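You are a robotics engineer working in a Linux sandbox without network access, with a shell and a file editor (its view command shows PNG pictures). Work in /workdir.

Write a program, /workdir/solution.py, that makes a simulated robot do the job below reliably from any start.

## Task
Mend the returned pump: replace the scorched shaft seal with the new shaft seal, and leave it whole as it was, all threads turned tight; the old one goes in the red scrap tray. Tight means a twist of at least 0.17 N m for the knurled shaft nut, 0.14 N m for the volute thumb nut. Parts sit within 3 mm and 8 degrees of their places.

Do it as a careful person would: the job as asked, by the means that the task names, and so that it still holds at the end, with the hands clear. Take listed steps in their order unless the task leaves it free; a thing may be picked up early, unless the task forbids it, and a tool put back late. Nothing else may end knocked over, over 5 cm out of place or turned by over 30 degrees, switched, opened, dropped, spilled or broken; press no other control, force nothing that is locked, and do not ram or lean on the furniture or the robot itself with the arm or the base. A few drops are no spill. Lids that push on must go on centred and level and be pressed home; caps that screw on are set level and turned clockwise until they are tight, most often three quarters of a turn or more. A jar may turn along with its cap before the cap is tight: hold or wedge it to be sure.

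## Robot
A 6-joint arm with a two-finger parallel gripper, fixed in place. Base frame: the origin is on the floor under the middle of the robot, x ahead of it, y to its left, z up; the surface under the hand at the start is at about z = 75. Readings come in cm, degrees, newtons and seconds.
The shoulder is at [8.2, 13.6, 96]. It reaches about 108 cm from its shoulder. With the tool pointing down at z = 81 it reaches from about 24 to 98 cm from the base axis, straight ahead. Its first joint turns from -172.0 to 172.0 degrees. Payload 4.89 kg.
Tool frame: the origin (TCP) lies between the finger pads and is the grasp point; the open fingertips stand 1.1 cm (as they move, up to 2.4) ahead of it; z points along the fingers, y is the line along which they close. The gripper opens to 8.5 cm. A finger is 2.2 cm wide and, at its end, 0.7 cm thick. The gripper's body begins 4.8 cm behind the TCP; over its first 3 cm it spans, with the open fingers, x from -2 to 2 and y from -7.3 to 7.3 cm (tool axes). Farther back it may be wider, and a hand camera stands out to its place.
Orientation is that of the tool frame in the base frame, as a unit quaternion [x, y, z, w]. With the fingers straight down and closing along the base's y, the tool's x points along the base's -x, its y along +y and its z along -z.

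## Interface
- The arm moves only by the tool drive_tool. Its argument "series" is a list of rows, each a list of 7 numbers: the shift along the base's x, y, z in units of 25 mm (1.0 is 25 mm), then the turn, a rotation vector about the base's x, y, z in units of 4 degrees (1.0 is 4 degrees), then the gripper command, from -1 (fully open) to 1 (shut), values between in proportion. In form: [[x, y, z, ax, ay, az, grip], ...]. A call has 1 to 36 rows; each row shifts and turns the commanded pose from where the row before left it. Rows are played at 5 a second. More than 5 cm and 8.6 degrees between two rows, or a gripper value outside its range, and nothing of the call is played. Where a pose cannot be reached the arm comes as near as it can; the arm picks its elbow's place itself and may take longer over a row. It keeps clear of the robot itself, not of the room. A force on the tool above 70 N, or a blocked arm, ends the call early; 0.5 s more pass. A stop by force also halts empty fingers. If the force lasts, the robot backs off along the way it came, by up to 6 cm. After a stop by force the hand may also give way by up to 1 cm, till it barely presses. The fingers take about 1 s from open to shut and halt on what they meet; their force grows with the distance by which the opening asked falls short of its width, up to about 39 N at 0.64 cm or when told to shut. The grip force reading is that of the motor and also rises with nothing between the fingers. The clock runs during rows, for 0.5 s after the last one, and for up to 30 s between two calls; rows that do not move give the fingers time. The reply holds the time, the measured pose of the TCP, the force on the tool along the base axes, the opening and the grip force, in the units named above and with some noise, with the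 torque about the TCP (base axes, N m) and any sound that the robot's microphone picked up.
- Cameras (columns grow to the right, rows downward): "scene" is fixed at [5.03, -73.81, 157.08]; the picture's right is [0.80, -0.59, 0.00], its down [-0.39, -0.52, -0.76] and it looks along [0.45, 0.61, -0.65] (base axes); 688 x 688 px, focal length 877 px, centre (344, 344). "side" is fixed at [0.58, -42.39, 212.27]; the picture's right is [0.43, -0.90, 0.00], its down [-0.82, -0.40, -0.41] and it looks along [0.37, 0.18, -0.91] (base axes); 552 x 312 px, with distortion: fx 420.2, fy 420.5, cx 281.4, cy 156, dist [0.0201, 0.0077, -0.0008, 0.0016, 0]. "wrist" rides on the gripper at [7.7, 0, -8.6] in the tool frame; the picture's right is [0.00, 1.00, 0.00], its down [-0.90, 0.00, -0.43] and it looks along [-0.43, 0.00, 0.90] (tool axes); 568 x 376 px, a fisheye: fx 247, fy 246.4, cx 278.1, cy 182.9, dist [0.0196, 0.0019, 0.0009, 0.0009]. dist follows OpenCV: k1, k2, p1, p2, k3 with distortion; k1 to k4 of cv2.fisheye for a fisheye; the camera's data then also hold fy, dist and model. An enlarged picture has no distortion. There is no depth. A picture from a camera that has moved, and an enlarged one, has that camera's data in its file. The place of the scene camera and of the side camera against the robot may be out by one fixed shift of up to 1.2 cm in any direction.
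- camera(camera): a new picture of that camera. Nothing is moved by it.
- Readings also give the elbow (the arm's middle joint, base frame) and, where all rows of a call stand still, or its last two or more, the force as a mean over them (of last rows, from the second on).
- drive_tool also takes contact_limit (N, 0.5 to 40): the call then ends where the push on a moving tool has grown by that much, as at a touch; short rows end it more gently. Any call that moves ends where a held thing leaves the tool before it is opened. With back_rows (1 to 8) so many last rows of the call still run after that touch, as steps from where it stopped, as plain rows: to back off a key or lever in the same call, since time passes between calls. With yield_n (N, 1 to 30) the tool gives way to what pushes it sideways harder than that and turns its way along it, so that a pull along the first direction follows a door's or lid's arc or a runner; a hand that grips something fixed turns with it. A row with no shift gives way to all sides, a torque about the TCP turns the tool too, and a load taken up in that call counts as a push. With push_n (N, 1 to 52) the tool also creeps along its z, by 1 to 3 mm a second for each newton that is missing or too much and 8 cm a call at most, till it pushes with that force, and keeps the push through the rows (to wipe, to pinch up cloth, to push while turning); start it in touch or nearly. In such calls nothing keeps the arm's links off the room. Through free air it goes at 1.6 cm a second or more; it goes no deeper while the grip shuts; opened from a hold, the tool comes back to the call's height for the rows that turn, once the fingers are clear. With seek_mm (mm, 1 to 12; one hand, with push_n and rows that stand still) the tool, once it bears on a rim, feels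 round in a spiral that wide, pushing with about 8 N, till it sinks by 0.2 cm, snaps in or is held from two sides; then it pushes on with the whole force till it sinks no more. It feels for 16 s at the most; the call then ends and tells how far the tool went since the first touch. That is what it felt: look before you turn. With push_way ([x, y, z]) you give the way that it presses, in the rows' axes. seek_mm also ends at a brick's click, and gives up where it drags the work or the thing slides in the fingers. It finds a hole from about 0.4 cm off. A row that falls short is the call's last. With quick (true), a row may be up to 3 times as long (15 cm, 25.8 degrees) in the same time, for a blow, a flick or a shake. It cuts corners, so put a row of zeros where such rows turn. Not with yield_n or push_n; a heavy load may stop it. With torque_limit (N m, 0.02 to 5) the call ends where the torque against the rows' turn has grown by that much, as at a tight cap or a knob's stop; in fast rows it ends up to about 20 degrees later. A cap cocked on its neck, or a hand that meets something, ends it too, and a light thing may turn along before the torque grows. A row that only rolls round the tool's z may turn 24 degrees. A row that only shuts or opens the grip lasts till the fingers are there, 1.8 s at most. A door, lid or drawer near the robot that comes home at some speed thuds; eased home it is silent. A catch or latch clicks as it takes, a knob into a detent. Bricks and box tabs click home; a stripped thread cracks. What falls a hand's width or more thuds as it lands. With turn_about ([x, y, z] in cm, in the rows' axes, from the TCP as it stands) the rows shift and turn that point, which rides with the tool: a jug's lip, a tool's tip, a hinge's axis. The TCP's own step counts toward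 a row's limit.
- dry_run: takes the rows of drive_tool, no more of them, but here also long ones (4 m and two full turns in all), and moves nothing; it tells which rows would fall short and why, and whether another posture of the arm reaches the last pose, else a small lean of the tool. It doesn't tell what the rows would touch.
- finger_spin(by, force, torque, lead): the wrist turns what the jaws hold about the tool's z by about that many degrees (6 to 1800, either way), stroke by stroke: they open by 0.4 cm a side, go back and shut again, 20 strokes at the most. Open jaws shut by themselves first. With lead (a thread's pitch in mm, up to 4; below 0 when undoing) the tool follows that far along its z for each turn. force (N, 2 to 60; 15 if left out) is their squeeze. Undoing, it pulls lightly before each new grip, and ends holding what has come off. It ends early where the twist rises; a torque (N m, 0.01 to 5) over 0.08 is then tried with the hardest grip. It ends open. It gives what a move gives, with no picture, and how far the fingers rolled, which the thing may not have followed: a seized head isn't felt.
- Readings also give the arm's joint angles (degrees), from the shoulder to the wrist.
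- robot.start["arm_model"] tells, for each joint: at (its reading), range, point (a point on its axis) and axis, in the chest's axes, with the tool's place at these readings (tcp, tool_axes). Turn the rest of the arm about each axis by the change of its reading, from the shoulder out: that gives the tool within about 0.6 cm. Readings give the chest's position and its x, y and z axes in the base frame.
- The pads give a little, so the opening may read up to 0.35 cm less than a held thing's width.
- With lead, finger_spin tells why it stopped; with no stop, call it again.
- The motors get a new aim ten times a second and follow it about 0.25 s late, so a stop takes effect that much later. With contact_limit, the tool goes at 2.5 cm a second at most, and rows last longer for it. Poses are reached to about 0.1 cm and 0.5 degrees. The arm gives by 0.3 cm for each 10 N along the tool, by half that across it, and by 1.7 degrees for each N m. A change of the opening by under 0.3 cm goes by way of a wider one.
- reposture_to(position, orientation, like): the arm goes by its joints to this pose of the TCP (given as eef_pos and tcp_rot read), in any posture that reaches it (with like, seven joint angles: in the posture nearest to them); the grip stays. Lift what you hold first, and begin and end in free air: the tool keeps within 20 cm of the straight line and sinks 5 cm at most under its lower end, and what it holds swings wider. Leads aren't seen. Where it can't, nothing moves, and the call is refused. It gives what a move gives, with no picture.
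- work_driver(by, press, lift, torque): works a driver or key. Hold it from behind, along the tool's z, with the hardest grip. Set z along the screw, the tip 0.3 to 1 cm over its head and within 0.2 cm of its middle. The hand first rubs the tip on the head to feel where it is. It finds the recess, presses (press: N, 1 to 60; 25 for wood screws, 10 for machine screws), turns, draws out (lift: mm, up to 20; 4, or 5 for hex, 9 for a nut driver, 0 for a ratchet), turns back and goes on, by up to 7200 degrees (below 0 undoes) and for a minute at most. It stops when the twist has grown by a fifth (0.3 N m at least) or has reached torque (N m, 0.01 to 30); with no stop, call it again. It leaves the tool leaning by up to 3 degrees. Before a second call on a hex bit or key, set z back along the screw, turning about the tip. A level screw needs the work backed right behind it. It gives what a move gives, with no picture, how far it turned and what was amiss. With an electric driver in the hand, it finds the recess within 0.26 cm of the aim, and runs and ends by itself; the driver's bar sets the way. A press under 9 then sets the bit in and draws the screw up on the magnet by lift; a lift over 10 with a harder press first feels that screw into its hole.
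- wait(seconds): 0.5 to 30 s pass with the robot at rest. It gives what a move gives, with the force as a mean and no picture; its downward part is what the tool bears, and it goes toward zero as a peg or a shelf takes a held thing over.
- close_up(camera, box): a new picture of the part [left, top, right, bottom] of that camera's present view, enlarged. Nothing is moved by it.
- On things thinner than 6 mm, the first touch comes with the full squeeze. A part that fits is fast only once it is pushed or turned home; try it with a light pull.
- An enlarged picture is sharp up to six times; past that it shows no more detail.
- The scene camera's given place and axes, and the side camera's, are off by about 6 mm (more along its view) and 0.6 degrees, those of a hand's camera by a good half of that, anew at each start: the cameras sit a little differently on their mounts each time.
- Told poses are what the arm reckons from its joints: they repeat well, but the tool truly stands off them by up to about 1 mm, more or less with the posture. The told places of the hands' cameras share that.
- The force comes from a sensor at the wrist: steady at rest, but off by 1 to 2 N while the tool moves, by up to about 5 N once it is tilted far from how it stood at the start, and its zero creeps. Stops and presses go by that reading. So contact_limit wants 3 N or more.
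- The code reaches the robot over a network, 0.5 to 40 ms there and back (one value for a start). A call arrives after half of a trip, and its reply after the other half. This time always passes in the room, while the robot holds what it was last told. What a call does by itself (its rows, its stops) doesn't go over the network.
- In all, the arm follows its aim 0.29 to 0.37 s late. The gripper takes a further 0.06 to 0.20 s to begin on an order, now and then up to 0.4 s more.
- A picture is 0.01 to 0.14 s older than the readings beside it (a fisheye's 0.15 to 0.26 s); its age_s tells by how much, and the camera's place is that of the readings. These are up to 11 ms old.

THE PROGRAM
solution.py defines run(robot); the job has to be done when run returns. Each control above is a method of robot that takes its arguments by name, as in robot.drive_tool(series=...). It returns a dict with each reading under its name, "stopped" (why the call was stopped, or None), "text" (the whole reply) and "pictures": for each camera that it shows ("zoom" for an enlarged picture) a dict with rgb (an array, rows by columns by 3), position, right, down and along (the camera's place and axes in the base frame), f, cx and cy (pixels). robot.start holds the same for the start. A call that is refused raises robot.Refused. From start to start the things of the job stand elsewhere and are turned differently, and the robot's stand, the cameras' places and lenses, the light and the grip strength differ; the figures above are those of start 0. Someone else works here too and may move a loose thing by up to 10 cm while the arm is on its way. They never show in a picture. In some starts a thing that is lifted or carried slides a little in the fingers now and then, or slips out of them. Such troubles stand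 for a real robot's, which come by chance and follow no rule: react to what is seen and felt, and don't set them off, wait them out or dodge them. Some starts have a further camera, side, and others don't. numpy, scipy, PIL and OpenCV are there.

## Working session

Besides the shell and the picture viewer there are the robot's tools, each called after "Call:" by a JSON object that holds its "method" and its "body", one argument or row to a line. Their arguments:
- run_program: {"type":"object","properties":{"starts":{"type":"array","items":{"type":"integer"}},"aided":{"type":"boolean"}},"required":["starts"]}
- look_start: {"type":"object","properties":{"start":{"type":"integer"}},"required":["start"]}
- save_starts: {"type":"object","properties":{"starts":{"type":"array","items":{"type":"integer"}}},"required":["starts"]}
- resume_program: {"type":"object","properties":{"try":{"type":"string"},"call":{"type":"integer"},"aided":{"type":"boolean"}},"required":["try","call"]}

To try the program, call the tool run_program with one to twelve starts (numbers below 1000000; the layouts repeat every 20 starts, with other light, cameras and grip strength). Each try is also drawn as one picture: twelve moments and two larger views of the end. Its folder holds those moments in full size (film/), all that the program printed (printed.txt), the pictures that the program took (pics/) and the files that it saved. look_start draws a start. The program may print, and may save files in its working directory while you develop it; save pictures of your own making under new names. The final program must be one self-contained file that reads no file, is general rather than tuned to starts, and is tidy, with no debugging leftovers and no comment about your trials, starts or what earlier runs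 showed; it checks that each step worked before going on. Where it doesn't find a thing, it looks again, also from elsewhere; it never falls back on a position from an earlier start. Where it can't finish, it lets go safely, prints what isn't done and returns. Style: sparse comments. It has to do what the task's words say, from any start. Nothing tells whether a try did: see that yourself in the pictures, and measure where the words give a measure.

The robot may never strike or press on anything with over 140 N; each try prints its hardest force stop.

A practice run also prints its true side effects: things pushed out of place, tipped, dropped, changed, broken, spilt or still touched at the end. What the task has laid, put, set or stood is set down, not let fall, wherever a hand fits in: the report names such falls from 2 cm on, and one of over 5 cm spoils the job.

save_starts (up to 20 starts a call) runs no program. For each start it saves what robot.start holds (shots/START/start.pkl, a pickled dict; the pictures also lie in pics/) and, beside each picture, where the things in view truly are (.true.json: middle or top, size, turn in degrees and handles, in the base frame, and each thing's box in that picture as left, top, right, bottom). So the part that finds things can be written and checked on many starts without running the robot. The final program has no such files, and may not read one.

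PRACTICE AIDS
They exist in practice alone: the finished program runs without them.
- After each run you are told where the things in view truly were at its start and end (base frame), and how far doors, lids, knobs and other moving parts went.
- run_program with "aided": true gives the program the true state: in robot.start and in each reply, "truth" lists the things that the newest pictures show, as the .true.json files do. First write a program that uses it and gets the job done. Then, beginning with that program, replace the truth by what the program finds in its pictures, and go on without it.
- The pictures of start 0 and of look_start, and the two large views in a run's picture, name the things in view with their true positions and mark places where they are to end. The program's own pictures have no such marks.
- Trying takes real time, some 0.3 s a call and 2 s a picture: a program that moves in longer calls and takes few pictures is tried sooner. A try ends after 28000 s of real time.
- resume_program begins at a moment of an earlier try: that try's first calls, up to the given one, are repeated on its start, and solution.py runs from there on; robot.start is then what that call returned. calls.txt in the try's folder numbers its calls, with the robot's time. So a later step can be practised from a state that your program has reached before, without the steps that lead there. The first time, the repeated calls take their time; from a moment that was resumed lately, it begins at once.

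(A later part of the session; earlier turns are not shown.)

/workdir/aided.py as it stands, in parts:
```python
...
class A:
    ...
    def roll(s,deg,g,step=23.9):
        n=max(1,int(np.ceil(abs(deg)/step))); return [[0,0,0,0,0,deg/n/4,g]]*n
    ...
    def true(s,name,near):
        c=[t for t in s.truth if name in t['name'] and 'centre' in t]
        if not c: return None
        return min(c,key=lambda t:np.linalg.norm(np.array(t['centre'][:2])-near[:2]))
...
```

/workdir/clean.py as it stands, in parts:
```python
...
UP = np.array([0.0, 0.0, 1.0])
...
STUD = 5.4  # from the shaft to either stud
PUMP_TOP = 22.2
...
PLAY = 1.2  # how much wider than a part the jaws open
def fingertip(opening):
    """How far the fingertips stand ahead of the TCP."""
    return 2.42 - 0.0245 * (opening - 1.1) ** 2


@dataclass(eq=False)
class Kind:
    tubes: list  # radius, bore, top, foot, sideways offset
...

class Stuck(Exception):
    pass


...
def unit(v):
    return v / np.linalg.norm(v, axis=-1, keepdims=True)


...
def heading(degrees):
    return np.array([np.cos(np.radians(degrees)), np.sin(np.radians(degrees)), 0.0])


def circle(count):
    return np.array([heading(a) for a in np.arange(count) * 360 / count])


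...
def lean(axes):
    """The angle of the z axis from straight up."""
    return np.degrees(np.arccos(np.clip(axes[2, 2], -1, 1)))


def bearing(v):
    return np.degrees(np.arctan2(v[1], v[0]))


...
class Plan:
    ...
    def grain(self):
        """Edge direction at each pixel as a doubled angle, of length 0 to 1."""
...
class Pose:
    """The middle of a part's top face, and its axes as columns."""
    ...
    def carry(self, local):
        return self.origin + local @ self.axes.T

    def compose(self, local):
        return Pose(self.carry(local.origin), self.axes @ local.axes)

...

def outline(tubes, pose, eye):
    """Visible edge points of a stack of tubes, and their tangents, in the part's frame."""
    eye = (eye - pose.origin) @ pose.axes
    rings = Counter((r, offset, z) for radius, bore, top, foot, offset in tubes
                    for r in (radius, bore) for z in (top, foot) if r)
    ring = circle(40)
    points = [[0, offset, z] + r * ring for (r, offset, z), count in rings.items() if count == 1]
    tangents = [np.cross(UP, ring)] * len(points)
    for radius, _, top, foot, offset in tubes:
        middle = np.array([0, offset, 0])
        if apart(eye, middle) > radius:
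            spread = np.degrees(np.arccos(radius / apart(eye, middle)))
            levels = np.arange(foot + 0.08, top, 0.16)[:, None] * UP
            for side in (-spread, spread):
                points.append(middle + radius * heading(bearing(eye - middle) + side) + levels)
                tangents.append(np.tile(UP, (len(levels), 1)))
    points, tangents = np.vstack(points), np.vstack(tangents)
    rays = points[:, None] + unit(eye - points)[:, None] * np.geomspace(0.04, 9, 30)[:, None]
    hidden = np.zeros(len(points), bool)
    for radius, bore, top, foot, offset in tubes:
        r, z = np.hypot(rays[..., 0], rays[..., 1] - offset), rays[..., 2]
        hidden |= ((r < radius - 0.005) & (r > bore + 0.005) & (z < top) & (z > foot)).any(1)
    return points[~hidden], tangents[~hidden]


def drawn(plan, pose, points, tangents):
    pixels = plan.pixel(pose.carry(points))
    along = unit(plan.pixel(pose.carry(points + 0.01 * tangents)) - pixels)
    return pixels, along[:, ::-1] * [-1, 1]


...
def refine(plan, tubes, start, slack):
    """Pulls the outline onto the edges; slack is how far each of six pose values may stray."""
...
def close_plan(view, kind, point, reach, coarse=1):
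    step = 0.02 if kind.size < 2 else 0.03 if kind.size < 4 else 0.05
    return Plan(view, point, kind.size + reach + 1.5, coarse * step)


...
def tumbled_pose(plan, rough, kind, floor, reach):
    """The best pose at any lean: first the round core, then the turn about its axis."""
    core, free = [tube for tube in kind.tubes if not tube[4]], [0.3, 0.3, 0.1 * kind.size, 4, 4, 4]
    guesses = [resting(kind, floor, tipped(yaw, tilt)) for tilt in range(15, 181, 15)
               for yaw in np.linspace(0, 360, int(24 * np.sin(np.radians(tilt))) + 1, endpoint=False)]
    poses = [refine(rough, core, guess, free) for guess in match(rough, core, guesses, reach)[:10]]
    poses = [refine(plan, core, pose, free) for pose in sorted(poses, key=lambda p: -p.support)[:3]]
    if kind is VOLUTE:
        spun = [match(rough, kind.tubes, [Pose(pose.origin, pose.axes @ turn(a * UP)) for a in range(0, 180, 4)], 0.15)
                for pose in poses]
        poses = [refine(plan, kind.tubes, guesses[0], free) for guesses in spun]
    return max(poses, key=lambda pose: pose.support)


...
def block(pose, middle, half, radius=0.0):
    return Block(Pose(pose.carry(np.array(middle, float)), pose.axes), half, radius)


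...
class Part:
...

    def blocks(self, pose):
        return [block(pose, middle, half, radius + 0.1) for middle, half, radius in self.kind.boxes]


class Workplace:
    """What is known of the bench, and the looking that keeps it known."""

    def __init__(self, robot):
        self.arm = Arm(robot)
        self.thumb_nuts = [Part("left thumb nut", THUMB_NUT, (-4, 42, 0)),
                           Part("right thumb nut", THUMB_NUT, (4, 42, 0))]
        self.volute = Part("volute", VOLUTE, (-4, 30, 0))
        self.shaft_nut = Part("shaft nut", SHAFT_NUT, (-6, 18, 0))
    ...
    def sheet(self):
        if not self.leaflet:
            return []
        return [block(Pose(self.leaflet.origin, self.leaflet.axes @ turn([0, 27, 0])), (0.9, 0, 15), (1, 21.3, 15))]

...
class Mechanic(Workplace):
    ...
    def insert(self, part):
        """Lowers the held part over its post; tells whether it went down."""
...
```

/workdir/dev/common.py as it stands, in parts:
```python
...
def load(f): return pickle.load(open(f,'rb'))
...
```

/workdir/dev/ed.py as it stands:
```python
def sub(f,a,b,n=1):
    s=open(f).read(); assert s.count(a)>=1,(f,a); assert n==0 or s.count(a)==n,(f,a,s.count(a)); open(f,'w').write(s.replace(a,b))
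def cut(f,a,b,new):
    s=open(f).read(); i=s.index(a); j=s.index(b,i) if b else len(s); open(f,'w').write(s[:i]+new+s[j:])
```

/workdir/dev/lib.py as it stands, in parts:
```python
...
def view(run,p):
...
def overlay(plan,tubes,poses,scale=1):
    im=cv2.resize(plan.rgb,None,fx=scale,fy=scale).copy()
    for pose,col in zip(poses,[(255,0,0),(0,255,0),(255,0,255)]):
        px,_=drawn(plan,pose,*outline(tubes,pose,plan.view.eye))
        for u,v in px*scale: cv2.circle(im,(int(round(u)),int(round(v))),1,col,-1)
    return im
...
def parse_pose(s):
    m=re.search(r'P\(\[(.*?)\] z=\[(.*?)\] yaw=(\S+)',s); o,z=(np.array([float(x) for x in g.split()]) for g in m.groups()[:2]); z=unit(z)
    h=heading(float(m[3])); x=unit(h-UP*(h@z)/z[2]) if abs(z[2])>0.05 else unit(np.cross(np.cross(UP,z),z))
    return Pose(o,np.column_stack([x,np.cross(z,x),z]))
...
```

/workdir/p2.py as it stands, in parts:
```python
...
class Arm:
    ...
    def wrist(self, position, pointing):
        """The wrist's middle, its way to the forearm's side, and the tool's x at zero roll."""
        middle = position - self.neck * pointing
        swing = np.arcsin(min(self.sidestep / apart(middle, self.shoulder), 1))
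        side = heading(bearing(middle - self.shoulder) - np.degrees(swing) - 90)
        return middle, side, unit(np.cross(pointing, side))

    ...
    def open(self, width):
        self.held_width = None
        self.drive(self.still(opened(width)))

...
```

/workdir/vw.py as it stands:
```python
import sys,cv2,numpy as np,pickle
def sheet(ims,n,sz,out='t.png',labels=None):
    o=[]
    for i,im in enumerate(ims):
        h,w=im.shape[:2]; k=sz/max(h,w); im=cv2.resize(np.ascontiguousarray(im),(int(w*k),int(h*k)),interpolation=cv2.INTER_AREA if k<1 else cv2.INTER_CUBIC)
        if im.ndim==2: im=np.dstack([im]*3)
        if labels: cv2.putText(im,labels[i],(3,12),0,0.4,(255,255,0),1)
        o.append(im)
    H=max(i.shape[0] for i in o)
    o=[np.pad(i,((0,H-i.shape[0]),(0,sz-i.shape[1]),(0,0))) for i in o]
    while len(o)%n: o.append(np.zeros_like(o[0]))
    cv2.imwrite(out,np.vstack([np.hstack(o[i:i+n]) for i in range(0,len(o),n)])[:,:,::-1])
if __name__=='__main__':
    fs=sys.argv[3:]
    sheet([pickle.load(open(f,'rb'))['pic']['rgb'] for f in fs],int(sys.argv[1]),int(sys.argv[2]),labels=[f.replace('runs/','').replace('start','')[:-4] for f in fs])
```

```bash
cd /workdir && for s in 134 135 136 122 138 139 123; do echo == $s; grep "FORCED\|left the\|choose_grip\|stayed\|RAISED\|examine.*> P\|close_on" runs/023_start$s/log.txt | grep -v "set_down\|try_to\|fetch\|pick" | sed 's/  */ /g' | awk '/FORCED|left the/{n=0} {b[n++]=$0} END{for(i=0;i<n&&i<13;i++)print b[i]}' | cut -c1-170; done; grep -h FORCED runs/023*/log.txt | sed 's/  */ /g' | awk '{print $3,$4,$(NF-2),$(NF-1),$NF}' | tr '\n' ';'
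```

```text
== 134
 !! FORCED shaft nut 202 372.3 [29.64, -41.26, 102.06] [-2. 5. 27.]
 [390 c214 p35] examine [shaft nut [ 28.89 -10.22 75.01] 1.392] -> P([ 27.13 -10.8 76.41] z=[-0.67 0.67 0.32] yaw=135.1 fit=0.45) 
 [390 c214 p35] choose_grip [shaft nut []] -> G(gain0 w2.4 ang98 o[-1.78 0. -0.83] relR(135,26)) 
 [402 c217 p36] stayed [shaft nut] -> False 
 [411 c220 p38] examine [shaft nut [ 26.5 -12.27 75.01] 1.392] -> P([ 27.04 -10.47 76.15] z=[-0.7 0.7 0.17] yaw=95.6 fit=0.45) 
 [411 c220 p38] choose_grip [shaft nut []] -> G(gain0 w2.4 ang105 o[-1.86 -0.25 -0.95] relR(135,25)) 
 [420 c223 p39] examine [shaft nut [ 27.63 -11.06 75.01]] -> P([ 25.47 -10.49 78.12] z=[-0.7 0.7 -0.09] yaw=10.5 fit=0.49) 
 [420 c223 p39] stayed [shaft nut] -> False 
 [420 c223 p39] choose_grip [shaft nut []] -> G(gain0 w2.4 ang120 o[-1.54 -0.21 -1.5 ] relR(135,25)) 
 [428 c226 p40] examine [shaft nut [ 26.07 -11.09 75.01]] -> P([ 27.71 -12.52 79.58] z=[ 0.7 -0.7 0.15] yaw=-61.5 fit=0.43) 
 [428 c226 p40] stayed [shaft nut] -> False 
 [428 c226 p40] choose_grip [shaft nut []] -> G(gain1 w2.4 ang38 o[-1.04 -0.04 1. ] relR(0,-38)) 
 [435 c229 p41] stayed [shaft nut] -> False 
== 135
 !! FORCED impeller 288 517.3 [39.76, -25.24, 102.88] [-6. 38. 28.]
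 [558 c316 p70] examine [impeller [ 13.81 -23.89 74.98] 1.9765] -> P([ 13.49 -25.78 82.31] z=[-0.7 0.7 0.17] yaw=121.2 fit=0.64) 
 [558 c316 p70] choose_grip [impeller []] -> G(gain1 w5.6 ang90 o[-0.97 -0.04 -1.6 ] relR(0,40)) 
 [567 c319 p71] stayed [impeller] -> False 
 [572 c322 p73] examine [impeller [ 13.67 -23.86 74.98] 1.9765] -> P([ 13.57 -25.3 80.7 ] z=[-0.7 0.7 0.18] yaw=138.0 fit=0.65) 
 [572 c322 p73] choose_grip [impeller []] -> G(gain1 w5.6 ang90 o[-0.94 0.26 -1.6 ] relR(0,40)) 
 [579 c325 p74] stayed [impeller] -> False 
 [584 c328 p76] examine [impeller [ 13.75 -23.97 74.98] 1.9765] -> P([ 13.56 -25.53 81.17] z=[-0.7 0.7 0.17] yaw=135.9 fit=0.69) 
 [584 c328 p76] choose_grip [impeller []] -> G(gain1 w5.6 ang90 o[-0.94 0.25 -1.6 ] relR(0,40)) 
 [590 c331 p77] stayed [impeller] -> False 
 [595 c334 p79] examine [impeller [ 13.74 -23.91 74.98] 1.9765] -> P([ 13.58 -25.35 80.74] z=[-0.7 0.7 0.18] yaw=126.3 fit=0.64) 
 [595 c334 p79] choose_grip [impeller []] -> G(gain1 w5.6 ang90 o[-0.95 0.23 -1.6 ] relR(0,40)) 
 [601 c337 p80] stayed [impeller] -> False 
== 136
 !! FORCED new seal 384 654.7 [33.61, -47.21, 101.93] [ 0. 13. 27.]
 insert [new seal] RAISED Dropped 
 [694 c411 p99] examine [new seal [ 27.46 -60.41 76.03] 1.4515] -> P([ 28.33 -61.12 75.5 ] z=[ 0.2 -0.2 -0.96] yaw=124.6 fit=0.69) 
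 choose_grip [new seal []] RAISED Stuck the new seal lies where the hand can't get at it
== 122
 !! FORCED scorched seal 267 455.1 [24.19, -67.79, 102.18] [ 3. -8. 27.]
 [472 c279 p49] examine [scorched seal [ 42.49 -31.78 74.99] 1.4515] -> P([ 49.9 -22.31 57.47] z=[-0.73 0.68 0.03] yaw=55.3 fit=0.62) 
 choose_grip [scorched seal []] RAISED Stuck the scorched seal lies where the hand can't get at it
== 138
 !! FORCED scorched seal 281 503.2 [13.49, -70.85, 102.22] [ 3. -8. 27.]
 [534 c299 p60] examine [scorched seal [ 31.94 -35.15 74.95] 1.4515] -> P([ 46.85 -17.47 55.25] z=[-0.74 0.67 0.04] yaw=52.2 fit=0.57) 
 choose_grip [scorched seal []] RAISED Stuck the scorched seal lies where the hand can't get at it
== 139
 !! FORCED right thumb nut 132 232.8 [41.6, -54.96, 102.09] [ 1. 9. 27.]
 [251 c145 p28] examine [right thumb nut [ 32.51 -56.61 76. ] 1.371] -> P([ 32.49 -57.87 77.06] z=[ 0.71 -0.7 0. ] yaw=-44.7 fit=0.53) 
 choose_grip [right thumb nut []] RAISED Stuck the right thumb nut lies where the hand can't get at it
== 123
 !! FORCED scorched seal 348 619.4 [15.85, -63.24, 102.13] [ 4. -11. 27.]
 [660 c374 p85] examine [scorched seal [ 35.32 -24.07 75. ] 1.4515] -> P([ 41.11 -11.51 62.68] z=[ 0.8 -0.57 -0.21] yaw=122.1 fit=0.58) 
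 choose_grip [scorched seal []] RAISED Stuck the scorched seal lies where the hand can't get at it
right thumb 2. 21. 27.];scorched seal 3. -8. 27.];volute 148 [-4. 30. 17.];volute 172 2. 30. 12.];impeller 263 2. 8. 28.];impeller 284 [13. 1. 28.];scorched seal 4. -11. 27.];volute 191 [-0. 0. 31.];volute 149 [-1. 8. 31.];volute 175 [-16. 0. 10.];left thumb 0. 5. 27.];volute 181 [-3. 19. 31.];volute 148 [-1. 8. 31.];shaft nut [-2. 5. 27.];right thumb 2. 15. 27.];volute 173 [-4. 30. 8.];volute 197 [-2. 30. 12.];impeller 288 [-6. 38. 28.];impeller 246 4. 16. 8.];scorched seal 8. -21. 27.];scorched seal 8. -21. 12.];new seal 0. 13. 27.];left thumb [-2. 20. 27.];volute 172 [-4. 30. 31.];volute 149 [-1. 8. 31.];impeller 240 6. 20. 19.];scorched seal 3. -8. 27.];right thumb 1. 9. 27.];
```

```bash
cd /workdir && ls runs/023_start130/pics | head -5; for s in 130 137 126; do echo == $s; grep "FORCED\|choose_grip\|stayed\|examine\|close_on\|free_spot" runs/023_start$s/log.txt | sed 's/  */ /g; s/\[volute//; s/ 75.0[0-9]\]//' | awk '/FORCED volute/{f=1} f' | cut -c1-130 | tail -n +15 | head -22; done; python3 - <<'E'
import json,glob
print(json.load(open(glob.glob('/workdir/shots/3/pics/*wrist.true.json')[0])))
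E
```

```text
000_scene.json
000_scene.png
000_side.json
000_side.png
000_wrist.json
== 130
 [356 c190 p39] stayed ] -> True 
 [368 c195 p40] close_on  P([ 4.61 -48.29 76.59] z=[-0.72 0.03 -0.69] yaw=129.1 fit=0.44) 7.05] -> True 
 [368 c195 p40] free_spot [R(0,45) []] -> [[ 42.48 -32.52 R(-165,45)] 
 [384 c202 p41] examine  [ 42.45 -32.55 3.626666666666667] -> None 
 [392 c205 p43] examine  [ 37.2 -34.35 3.233] -> None 
 [392 c206 p44] examine  [50.1 4.95 3.233] -> None 
 [392 c207 p45] examine  [ -2.55 -48.45 3.233] -> None 
 [408 c210 p47] examine  [ 37.2 -33.9 3.233] -> P([ 36.95 -31.3 76.33] z=[-0.01 0.72 -0.69] yaw=137.9 fit=0.44) 
 [408 c210 p47] choose_grip  []] -> G(gain1 w7.05 ang112 o[ 0.36 0.36 -4.51] relR(0,-22)) 
 [420 c213 p48] examine  [ 36.96 -33.53] -> P([ 36.99 -31.35 76.5 ] z=[-0. 0.73 -0.69] yaw=138.0 fit=0.47) 
 [420 c213 p48] stayed ] -> True 
 [430 c218 p49] close_on  P([ 36.99 -31.35 76.5 ] z=[-0. 0.73 -0.69] yaw=138.0 fit=0.47) 7.05] -> True 
 [430 c218 p49] free_spot [R(0,-22) []] -> [[ 42.48 -32.52 R(-90,-22)] 
 [446 c225 p50] examine  [ 42.54 -32.49 3.626666666666667] -> None 
 [453 c228 p52] examine  [ 43.59 -25.89 3.233] -> None 
 [453 c229 p53] examine  [50.34 5.31 3.233] -> None 
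 [453 c230 p54] examine  [ -2.46 -48.09 3.233] -> None 
 [471 c233 p56] examine  [ 42.84 -26.64 3.233] -> P([ 42.9 -26.23 74.79] z=[-0.02 -0.05 -1. ] yaw=119.2 fit=0.46) 
 [471 c233 p56] choose_grip  []] -> G(gain1 w7.05 ang128 o[-0.38 -0.22 -5.74] relR(0,-38)) 
 [481 c236 p57] examine  [ 42.96 -26.08] -> None 
 [481 c236 p57] stayed ] -> False 
 [489 c239 p59] examine  [ 42.81 -26.68 3.233] -> None 
== 137
 [391 c213 p47] stayed ] -> False 
 [391 c213 p47] choose_grip  []] -> G(gain1 w7.05 ang112 o[ 0.51 -0. -4.51] relR(0,-22)) 
 [403 c216 p48] examine  [ 38.77 -19.54] -> None 
 [403 c216 p48] stayed ] -> False 
 [412 c219 p50] examine  [ 38.32 -22.84 3.233] -> P([ 38.43 -22.48 74.1 ] z=[-0.04 -0.03 -1. ] yaw=71.8 fit=0.48) 
 [412 c219 p50] choose_grip  []] -> G(gain1 w7.05 ang128 o[-0.44 0. -4.64] relR(0,-38)) 
 [423 c222 p51] examine  [ 38.55 -22.39] -> None 
 [423 c222 p51] stayed ] -> False 
 [431 c225 p53] examine  [ 38.4 -22.69 3.233] -> P([ 38.15 -23.35 74.36] z=[-0.1 -0.18 -0.98] yaw=65.9 fit=0.47) 
 [431 c225 p53] choose_grip  []] -> G(gain1 w7.05 ang128 o[-0.44 0. -4.64] relR(0,-38)) 
 [443 c228 p54] examine  [ 38.46 -22.79] -> P([ 38.79 -19.45 74.59] z=[-0.05 0.45 -0.89] yaw=86.6 fit=0.42) 
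 [443 c228 p54] stayed ] -> False 
 [443 c228 p54] choose_grip  []] -> G(gain1 w7.05 ang120 o[ 0.48 -0. -4.58] relR(0,-30)) 
 [454 c231 p55] examine  [ 38.95 -20.85] -> P([ 38.81 -22.2 74.95] z=[-0. 0. -1.] yaw=73.0 fit=0.58) 
 [454 c231 p55] stayed ] -> False 
 [454 c231 p55] choose_grip  []] -> G(gain1 w7.05 ang128 o[-0.44 0. -4.64] relR(0,-38)) 
 [465 c234 p56] examine  [ 38.82 -22.21] -> None 
 [465 c234 p56] stayed ] -> False 
 [474 c237 p58] examine  [ 38.37 -22.81 3.233] -> P([ 38.68 -22.26 74.53] z=[-0.01 -0. -1. ] yaw=72.7 fit=0.52) 
 [474 c237 p58] choose_grip  []] -> G(gain1 w7.05 ang128 o[-0.44 0. -4.64] relR(0,-38)) 
 [484 c240 p59] examine  [ 38.72 -22.24] -> None 
 [484 c240 p59] stayed ] -> False 
== 126
 [420 c226 p57] examine  [32.79 -5.26 3.233] -> P([35.45 -8.96 76.77] z=[ 0.68 -0.66 -0.33] yaw=-134.1 fit=0.51) 
 [420 c226 p57] choose_grip  []] -> G(gain1 w4.4 ang52 o[-0. -1.27 -0.12] relR(0,-40)) 
 [432 c229 p58] examine  [33.35 -6.92] -> None 
 [432 c229 p58] stayed ] -> False 
 [440 c232 p60] examine  [ 1.55 -35.87 3.233] -> None 
 [440 c233 p61] examine  [62.75 25.03 3.233] -> None 
 [451 c236 p63] examine  [47.15 9.28 3.233] -> None 
 [451 c237 p64] examine  [-11.65 -49.07 3.233] -> None 
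 [463 c240 p66] examine  [ 23.15 -12.77 3.233] -> None 
 [463 c241 p67] examine  [43.55 7.78 3.233] -> None 
 [463 c242 p68] examine  [ -2.65 -39.17 3.233] -> None 
 [463 c243 p69] examine  [-11.65 -45.17 3.233] -> None 
 [486 c248 p72] examine  [33.05 -4.97 3.233] -> None 
 [486 c249 p73] examine  [ 45.5 -22.22 3.233] -> None 
 [486 c250 p74] examine  [ 53.6 -24.77 3.233] -> None 
 [500 c253 p76] examine  [ 46.4 -22.52 3.233] -> None 
 [500 c254 p77] examine  [ 54.5 -25.22 3.233] -> None 
 [511 c257 p79] examine  [ 20.45 -17.87 3.233] -> None 
 [511 c258 p80] examine  [ 29.75 -41.87 3.233] -> None 
 [511 c259 p81] examine  [ 44.75 -22.97 3.233] -> None 
 [511 c260 p82] examine  [ 52.85 -25.52 3.233] -> None 
 [528 c263 p84] examine  [ 31.25 -41.57 3.233] -> None 
{'time_s': 0.0, 'things': [{'name': 'new shaft seal', 'centre': [26.6, -43.2, 75.9], 'size': [2.6, 2.6, 1.8], 'yaw': -17.0, 'tilt': 0, 'foot_top_z': [75.0, 76.8], 'box': [284, 130, 296, 142]}, {'name': 'pump volute', 'centre': [19.7, -52.2, 94.1], 'size': [12.8, 9.3, 6.2], 'yaw': -135.0, 'tilt': 0, 'foot_top_z': [91.0, 97.2], 'box': [205, 95, 266, 152]}, {'name': 'volute thumb nut', 'centre': [24.3, -49.2, 95.8], 'size': [2.2, 2.2, 1.7], 'yaw': -135.0, 'tilt': 0, 'foot_top_z': [95.0, 96.7], 'box': [252, 147, 266, 163]}, {'name': 'volute thumb nut', 'centre': [16.7, -56.9, 95.8], 'size': [2.2, 2.2, 1.7], 'yaw': -135.0, 'tilt': 0, 'foot_top_z': [95.0, 96.7], 'box': [197, 99, 214, 115]}, {'name': 'red scrap tray', 'top': [11.3, -73.5, 75.4], 'size': [11.8, 8.8], 'yaw': -135.0}]}
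```

```bash
cd /workdir/dev && cat > t10.py <<'E'
from lib import *
ims=[]
for run,ps in (('023_start130',(41,47,48,56,57)),('023_start137',(40,46,47,55,56)),('023_start126',(41,42))):
    for p in ps:
        v=view(run,p); ims.append(v.rgb)
sheet(ims,4,380)
E
python3 t10.py
```

```text
(no output)
```

View /workdir/dev/t.png

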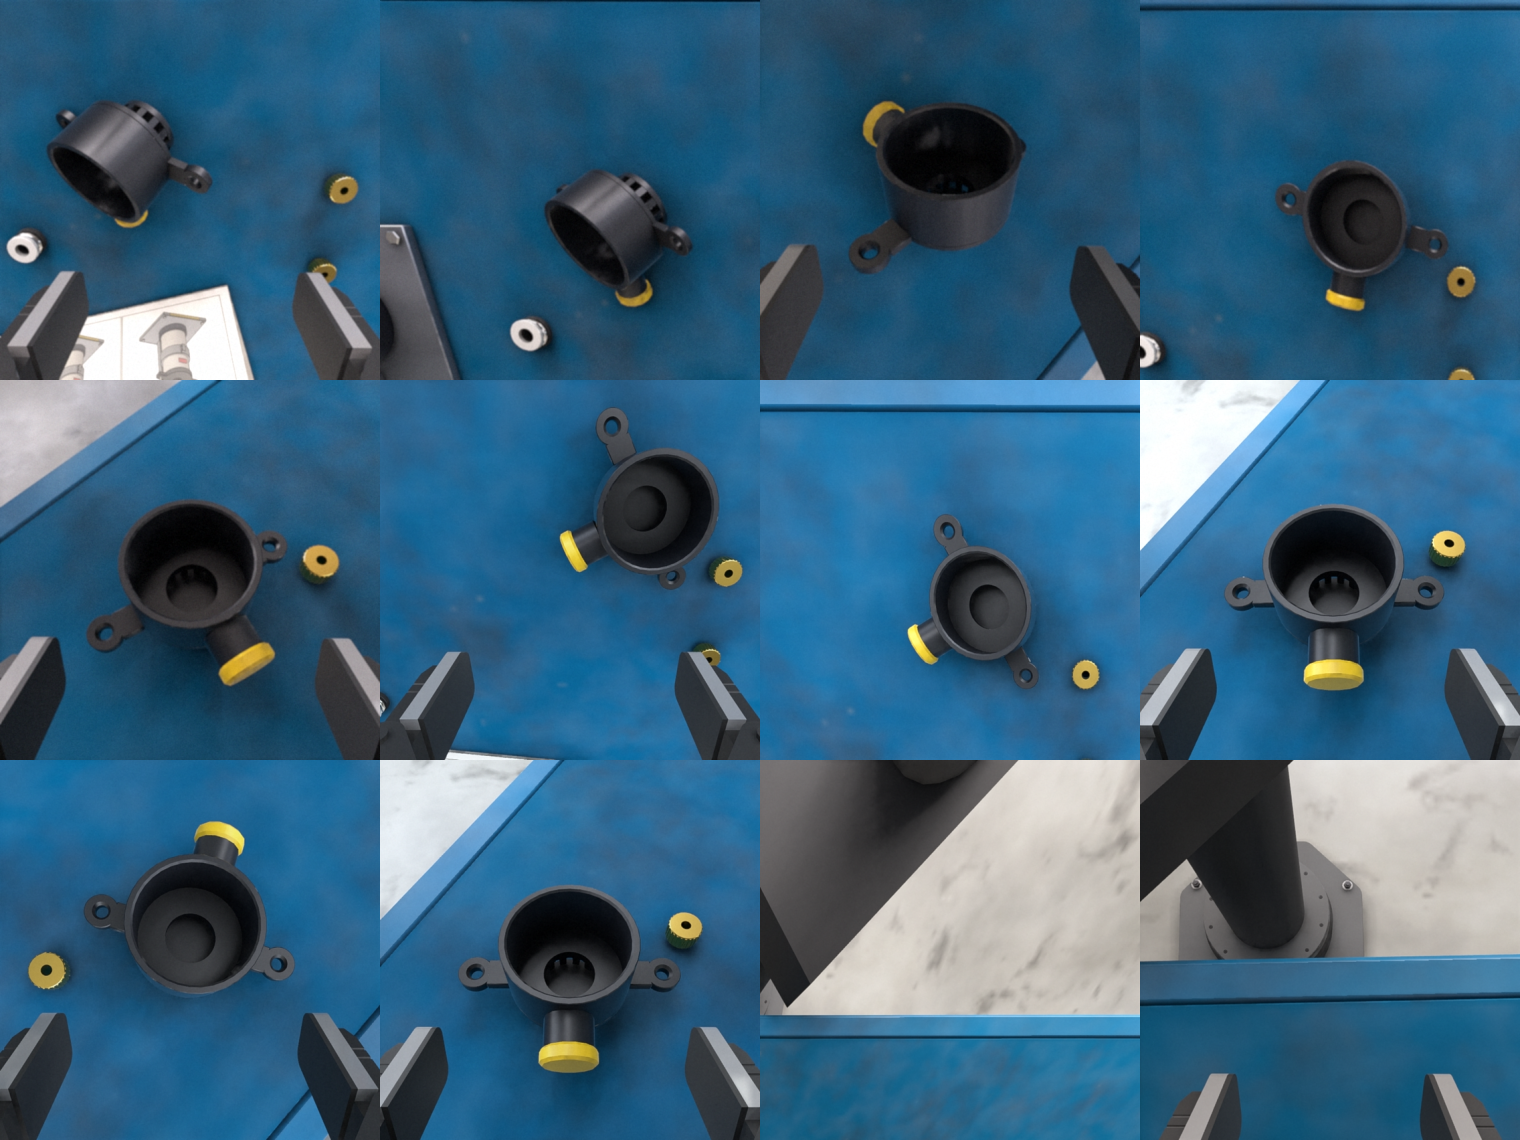

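```bash
cd /workdir && cat > dev/e4.py <<'E'
import sys; sys.path.insert(0,'dev')
from ed import *
cut('p0.py','@dataclass(eq=False)\nclass Kind','class Stuck','''@dataclass(frozen=True)
class Tube:
    """A length of tube along a part's z or, if level, along its x."""
    radius: float
    bore: float
    top: float
    foot: float
    offset: tuple = (0, 0, 0)
    level: bool = False

    @property
    def axes(self):
        return np.roll(np.eye(3), 2 * self.level, 1)

    def points(self, spacing):
        levels = np.linspace(self.foot, self.top, int(np.ceil((self.top - self.foot) / spacing)) + 1)
        return self.offset + (levels[:, None, None] * UP + self.radius * circle(18)).reshape(-1, 3) @ self.axes.T


@dataclass(eq=False)
class Kind:
    tubes: list
    bands: list  # places to grip, the usual one first: level, width, depth on the pads
    seat: float  # its top above the bench when fitted
    lift: float  # from its seat to clear of its post
    rights: float  # lean from which it drops upright by itself
    bulk: tuple = ()  # further tubes that have no edges to be seen
    golden: bool = False
    pitch: float = 0.0
    tight: float = 0.0

    def __post_init__(self):
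        level, self.width, depth = self.bands[0]
        self.over = fingertip(self.width) - depth + level
        self.opening = self.width + PLAY
        self.height = -min(tube.foot for tube in self.tubes if not tube.level)
        self.size = max(tube.radius + abs(tube.offset[1]) for tube in self.tubes)
        self.standoff = 3.4 + 0.8 * self.size
        self.solids = [*self.tubes, *self.bulk]

    @cached_property
    def points(self):
        return np.vstack([tube.points(0.9) for tube in self.solids])


SEAL = dict(tubes=[Tube(1.25, 0.61, 0, -0.42), Tube(1.29, 0.61, -1.2, -1.8)],
            bands=[(-0.9, 2.6, 0.62)], seat=17.8, lift=5.6, rights=20)
OLD_SEAL, NEW_SEAL = Kind(**SEAL, golden=True), Kind(**SEAL)
IMPELLER = Kind(tubes=[Tube(0.92, 0.595, 0, -1.63), Tube(2.79, 0.595, -1.63, -1.8)],
                bands=[(-0.28, 1.9, 0.27), (-1.6, 5.6, 0.95)], seat=19.6, lift=3.8, rights=75,
                bulk=[Tube(2.7, 0, -0.6, -1.6)], golden=True)
SHAFT_NUT = Kind(tubes=[Tube(1.12, 0.435, 0, -1.22), Tube(0.84, 0.435, -1.22, -1.7)],
                 bands=[(-0.6, 2.4, 0.58)], seat=21.3, lift=2.0, rights=15, pitch=0.125, tight=0.17)
THUMB_NUT = Kind(tubes=[Tube(1.06, 0.335, 0, -1.2), Tube(0.69, 0.335, -1.2, -1.7)],
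                 bands=[(-0.6, 2.2, 0.59)], seat=21.7, lift=2.3, rights=15, golden=True, pitch=0.1, tight=0.14)
OUTLET = Tube(1.3, 0, -5.1, -5.8, (0, 0, -4.3), level=True)
VOLUTE = Kind(tubes=[Tube(2.04, 0, 0, -2.25), Tube(3.52, 0, -2.25, -2.6), Tube(3.52, 3.22, -2.6, -6.2),
                     *(Tube(0.98, 0.38, -2.2, -2.7, (0, side, 0)) for side in (STUD, -STUD)),
                     Tube(1.1, 0, -3.4, -5.1, OUTLET.offset, level=True), OUTLET],
              bands=[(-1.1, 4.4, 0.55), (-0.7, 4.4, 0.9), (-4.3, 7.05, 1.0), (-5.4, 7.05, 1.0)],
              seat=PUMP_TOP, lift=6.3, rights=36,
              bulk=[Tube(0.7, 0, -2.2, -2.7, (0, side, 0)) for side in (4, -4)])


''')
cut('p1.py','def outline(','def drawn(','''def outline(tubes, pose, eye):
    """Visible edge points of a set of tubes, and their tangents, in the part's frame."""
    eye = (eye - pose.origin) @ pose.axes
    rims = Counter(Tube(r, 0, z, z, tube.offset, tube.level) for tube in tubes
                   for r in (tube.radius, tube.bore) for z in (tube.top, tube.foot) if r)
    ring = circle(40)
    edges = [(rim, rim.top * UP + rim.radius * ring, np.cross(UP, ring)) for rim, count in rims.items() if count == 1]
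    for tube in tubes:
        toward = (eye - tube.offset) @ tube.axes
        spread = np.degrees(np.arccos(min(tube.radius / np.hypot(*toward[:2]), 1)))
        levels = np.arange(tube.foot + 0.08, tube.top, 0.16)[:, None] * UP
        edges += [(tube, tube.radius * heading(bearing(toward) + side) + levels, 0 * levels + UP)
                  for side in (-spread, spread) if spread]
    points = np.vstack([tube.offset + local @ tube.axes.T for tube, local, _ in edges])
    tangents = np.vstack([local @ tube.axes.T for tube, _, local in edges])
    rays = points[:, None] + unit(eye - points)[:, None] * DEPTHS[:, None]
    hidden = np.zeros(len(points), bool)
    for tube in tubes:
        x, y, z = np.moveaxis((rays - tube.offset) @ tube.axes, -1, 0)
        r = np.sqrt(x * x + y * y)
        hidden |= ((r < tube.radius - 0.005) & (r > tube.bore + 0.005) & (z < tube.top) & (z > tube.foot)).any(1)
    return points[~hidden], tangents[~hidden]


''')
sub('p1.py','DEPTHS[:, None]','np.geomspace(0.04, 9, 30)[:, None]')
sub('p1.py','if not tube[4]]','if not any(tube.offset)]')
sub('p1.py','''    return np.array([heading(a) for a in np.arange(count) * 360 / count])''','''    angles = np.arange(count) * 2 * np.pi / count
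    return np.column_stack([np.cos(angles), np.sin(angles), 0 * angles])''')
cut('p3.py','    def blocks(self, pose):','class Workplace','''    def blocks(self, pose):
        return [block(pose.compose(Pose(np.array(tube.offset), tube.axes)), (0, 0, (tube.top + tube.foot) / 2),
                      (0, 0, (tube.top - tube.foot) / 2), tube.radius + 0.1) for tube in self.kind.solids]


''')
E
python3 dev/e4.py && ./mk.sh dev/tail.py dev/stress.py; cd dev; cat > t10.py <<'E'
from lib import *
import clean
print(OUTLET.axes)
cases=[]
for run in ('023_start130','023_start137','023_start122','023_start135','023_start138'):
    for l in open(f'../runs/{run}/log.txt'):
        if ('on_post [volute' in l or 'examine [volute' in l) and '-> P' in l:
            pose=parse_pose(l.split('->')[1]); p=int(re.search(r' p(\d+)\]',l)[1])
            if lean(pose.axes)<1 or lean(pose.axes)>179.5 or (run[-3:]=='130' and p in(47,48)): cases.append((run,p,pose))
ims=[]; data=[]
for run,p,pose in cases[:12]:
    v=view(run,p); plan=close_plan(v,VOLUTE,pose.carry(-3*UP),0.5,0.6)
    pose=refine(plan,VOLUTE.tubes[:5],pose,[.3,.3,.1,1,1,1]); print(run,p,pose.fit)
    data.append((plan,pose)); ims.append(overlay(plan,VOLUTE.tubes,[pose]))
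sheet(ims,4,480)
pickle.dump(data,open('vol.pkl','wb'))
E
python3 t10.py
```

```text
1579 solution.py
[[0. 0. 1.]
 [1. 0. 0.]
 [0. 1. 0.]]
023_start130 26 0.31129955547375593
023_start130 47 0.36242732217333395
023_start130 48 0.40119673504583736
023_start137 32 0.34236238865105006
023_start137 55 0.5346057673875058
023_start122 32 0.4050815512656735
023_start122 35 0.5072834552723932
023_start135 32 0.3763596981630751
023_start135 37 0.4661039281892961
023_start135 38 0.5046707970893698
023_start135 43 0.4981779793761068
023_start135 44 0.5089799919208166
```

View /workdir/dev/t.png

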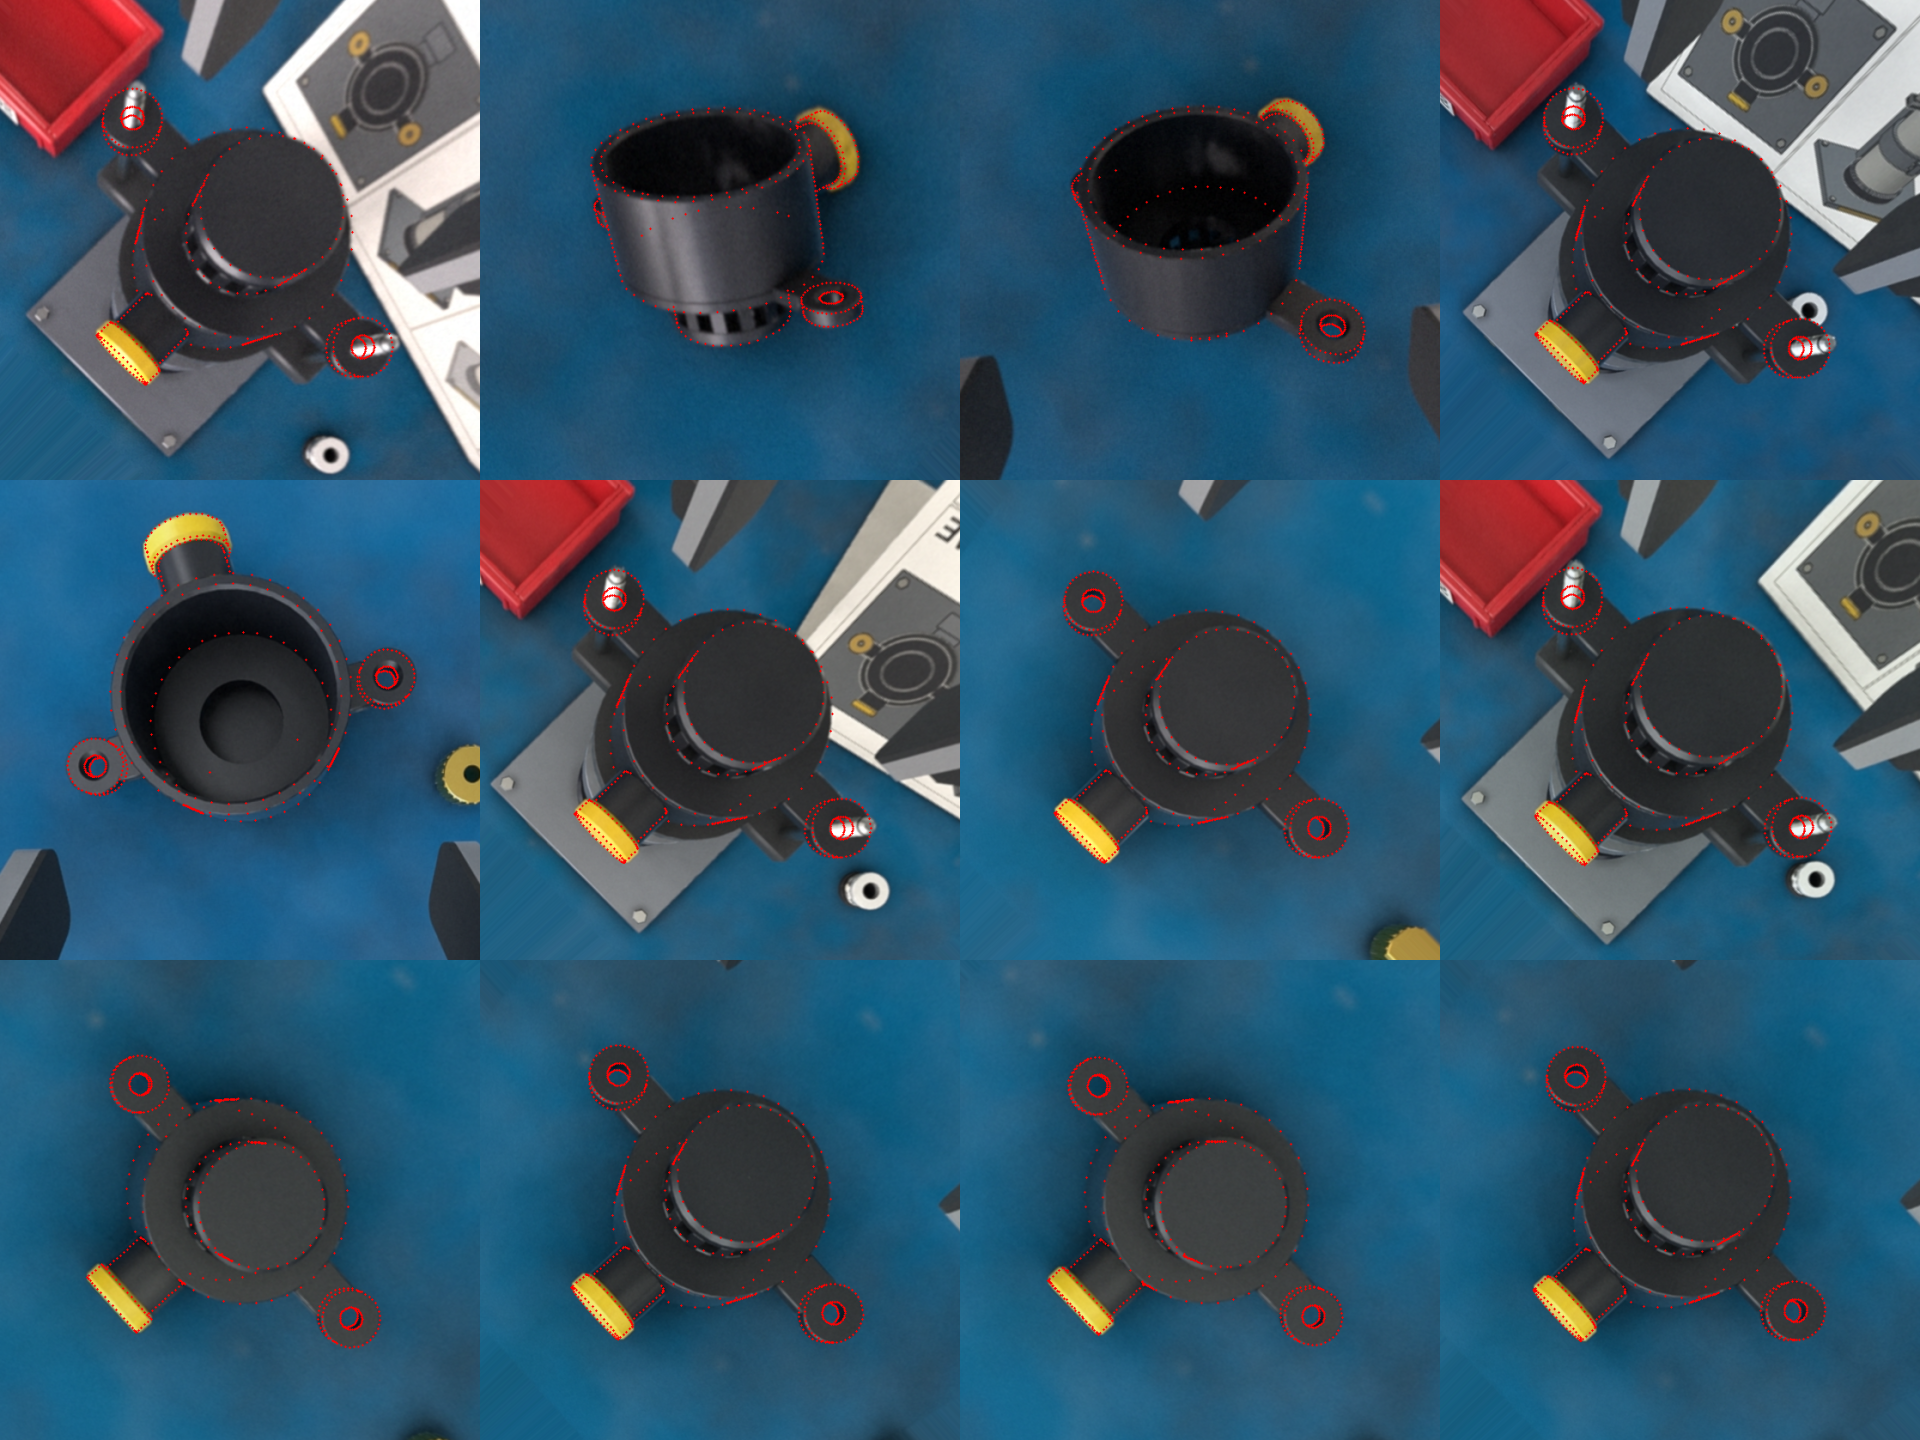

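```bash
cd /workdir/dev; cat > t10.py <<'E'
from lib import *
from scipy.optimize import minimize
data=pickle.load(open('vol.pkl','rb'))
fields=[cv2.GaussianBlur(np.dstack([p.grain().real,p.grain().imag]).astype(np.float32),(0,0),0.7) for p,_ in data]
def mags(p):
    s=cv2.GaussianBlur(p.rgb.astype(np.float32),(0,0),1.2)
    return [cv2.Sobel(s,-1,*d,scale=1/8) for d in((1,0),(0,1))]
G=[mags(p) for p,_ in data]
def score(x):
    tubes=VOLUTE.tubes[:5]+[Tube(x[4],0,-3.4,x[1],(0,0,x[3]),True),Tube(x[0],0,x[1],x[2],(0,0,x[3]),True)]
    t=0
    for (plan,pose),(gx,gy) in zip(data,G):
        pts,tan=outline(tubes,pose,plan.view.eye); k=pts[:,0]<-3.7
        px,n=drawn(plan,pose,pts[k],tan[k]); px=px.astype(np.float32)[None]
        a,b=(cv2.remap(g,px,None,cv2.INTER_LINEAR)[0] for g in(gx,gy))
        t+=np.sqrt(np.linalg.norm(a*n[:,:1]+b*n[:,1:],axis=1)).mean()
    return -t
x=np.array([1.3,-5.1,-5.8,-4.3,1.1]); print(score(x))
for it in range(3):
    for i in range(5):
        c=[x+np.eye(5)[i]*d for d in np.arange(-0.15,0.16,0.025)]
        x=min(c,key=score)
    print(x,score(x))
E
python3 t10.py
```

```text
-50.59650343431361
[ 1.38 -5.15 -5.83 -4.3   1.18] -54.78497435070207
[ 1.35 -5.15 -5.83 -4.25  1.18] -55.42129616660563
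[ 1.35 -5.15 -5.83 -4.25  1.18] -55.42129616660563
```

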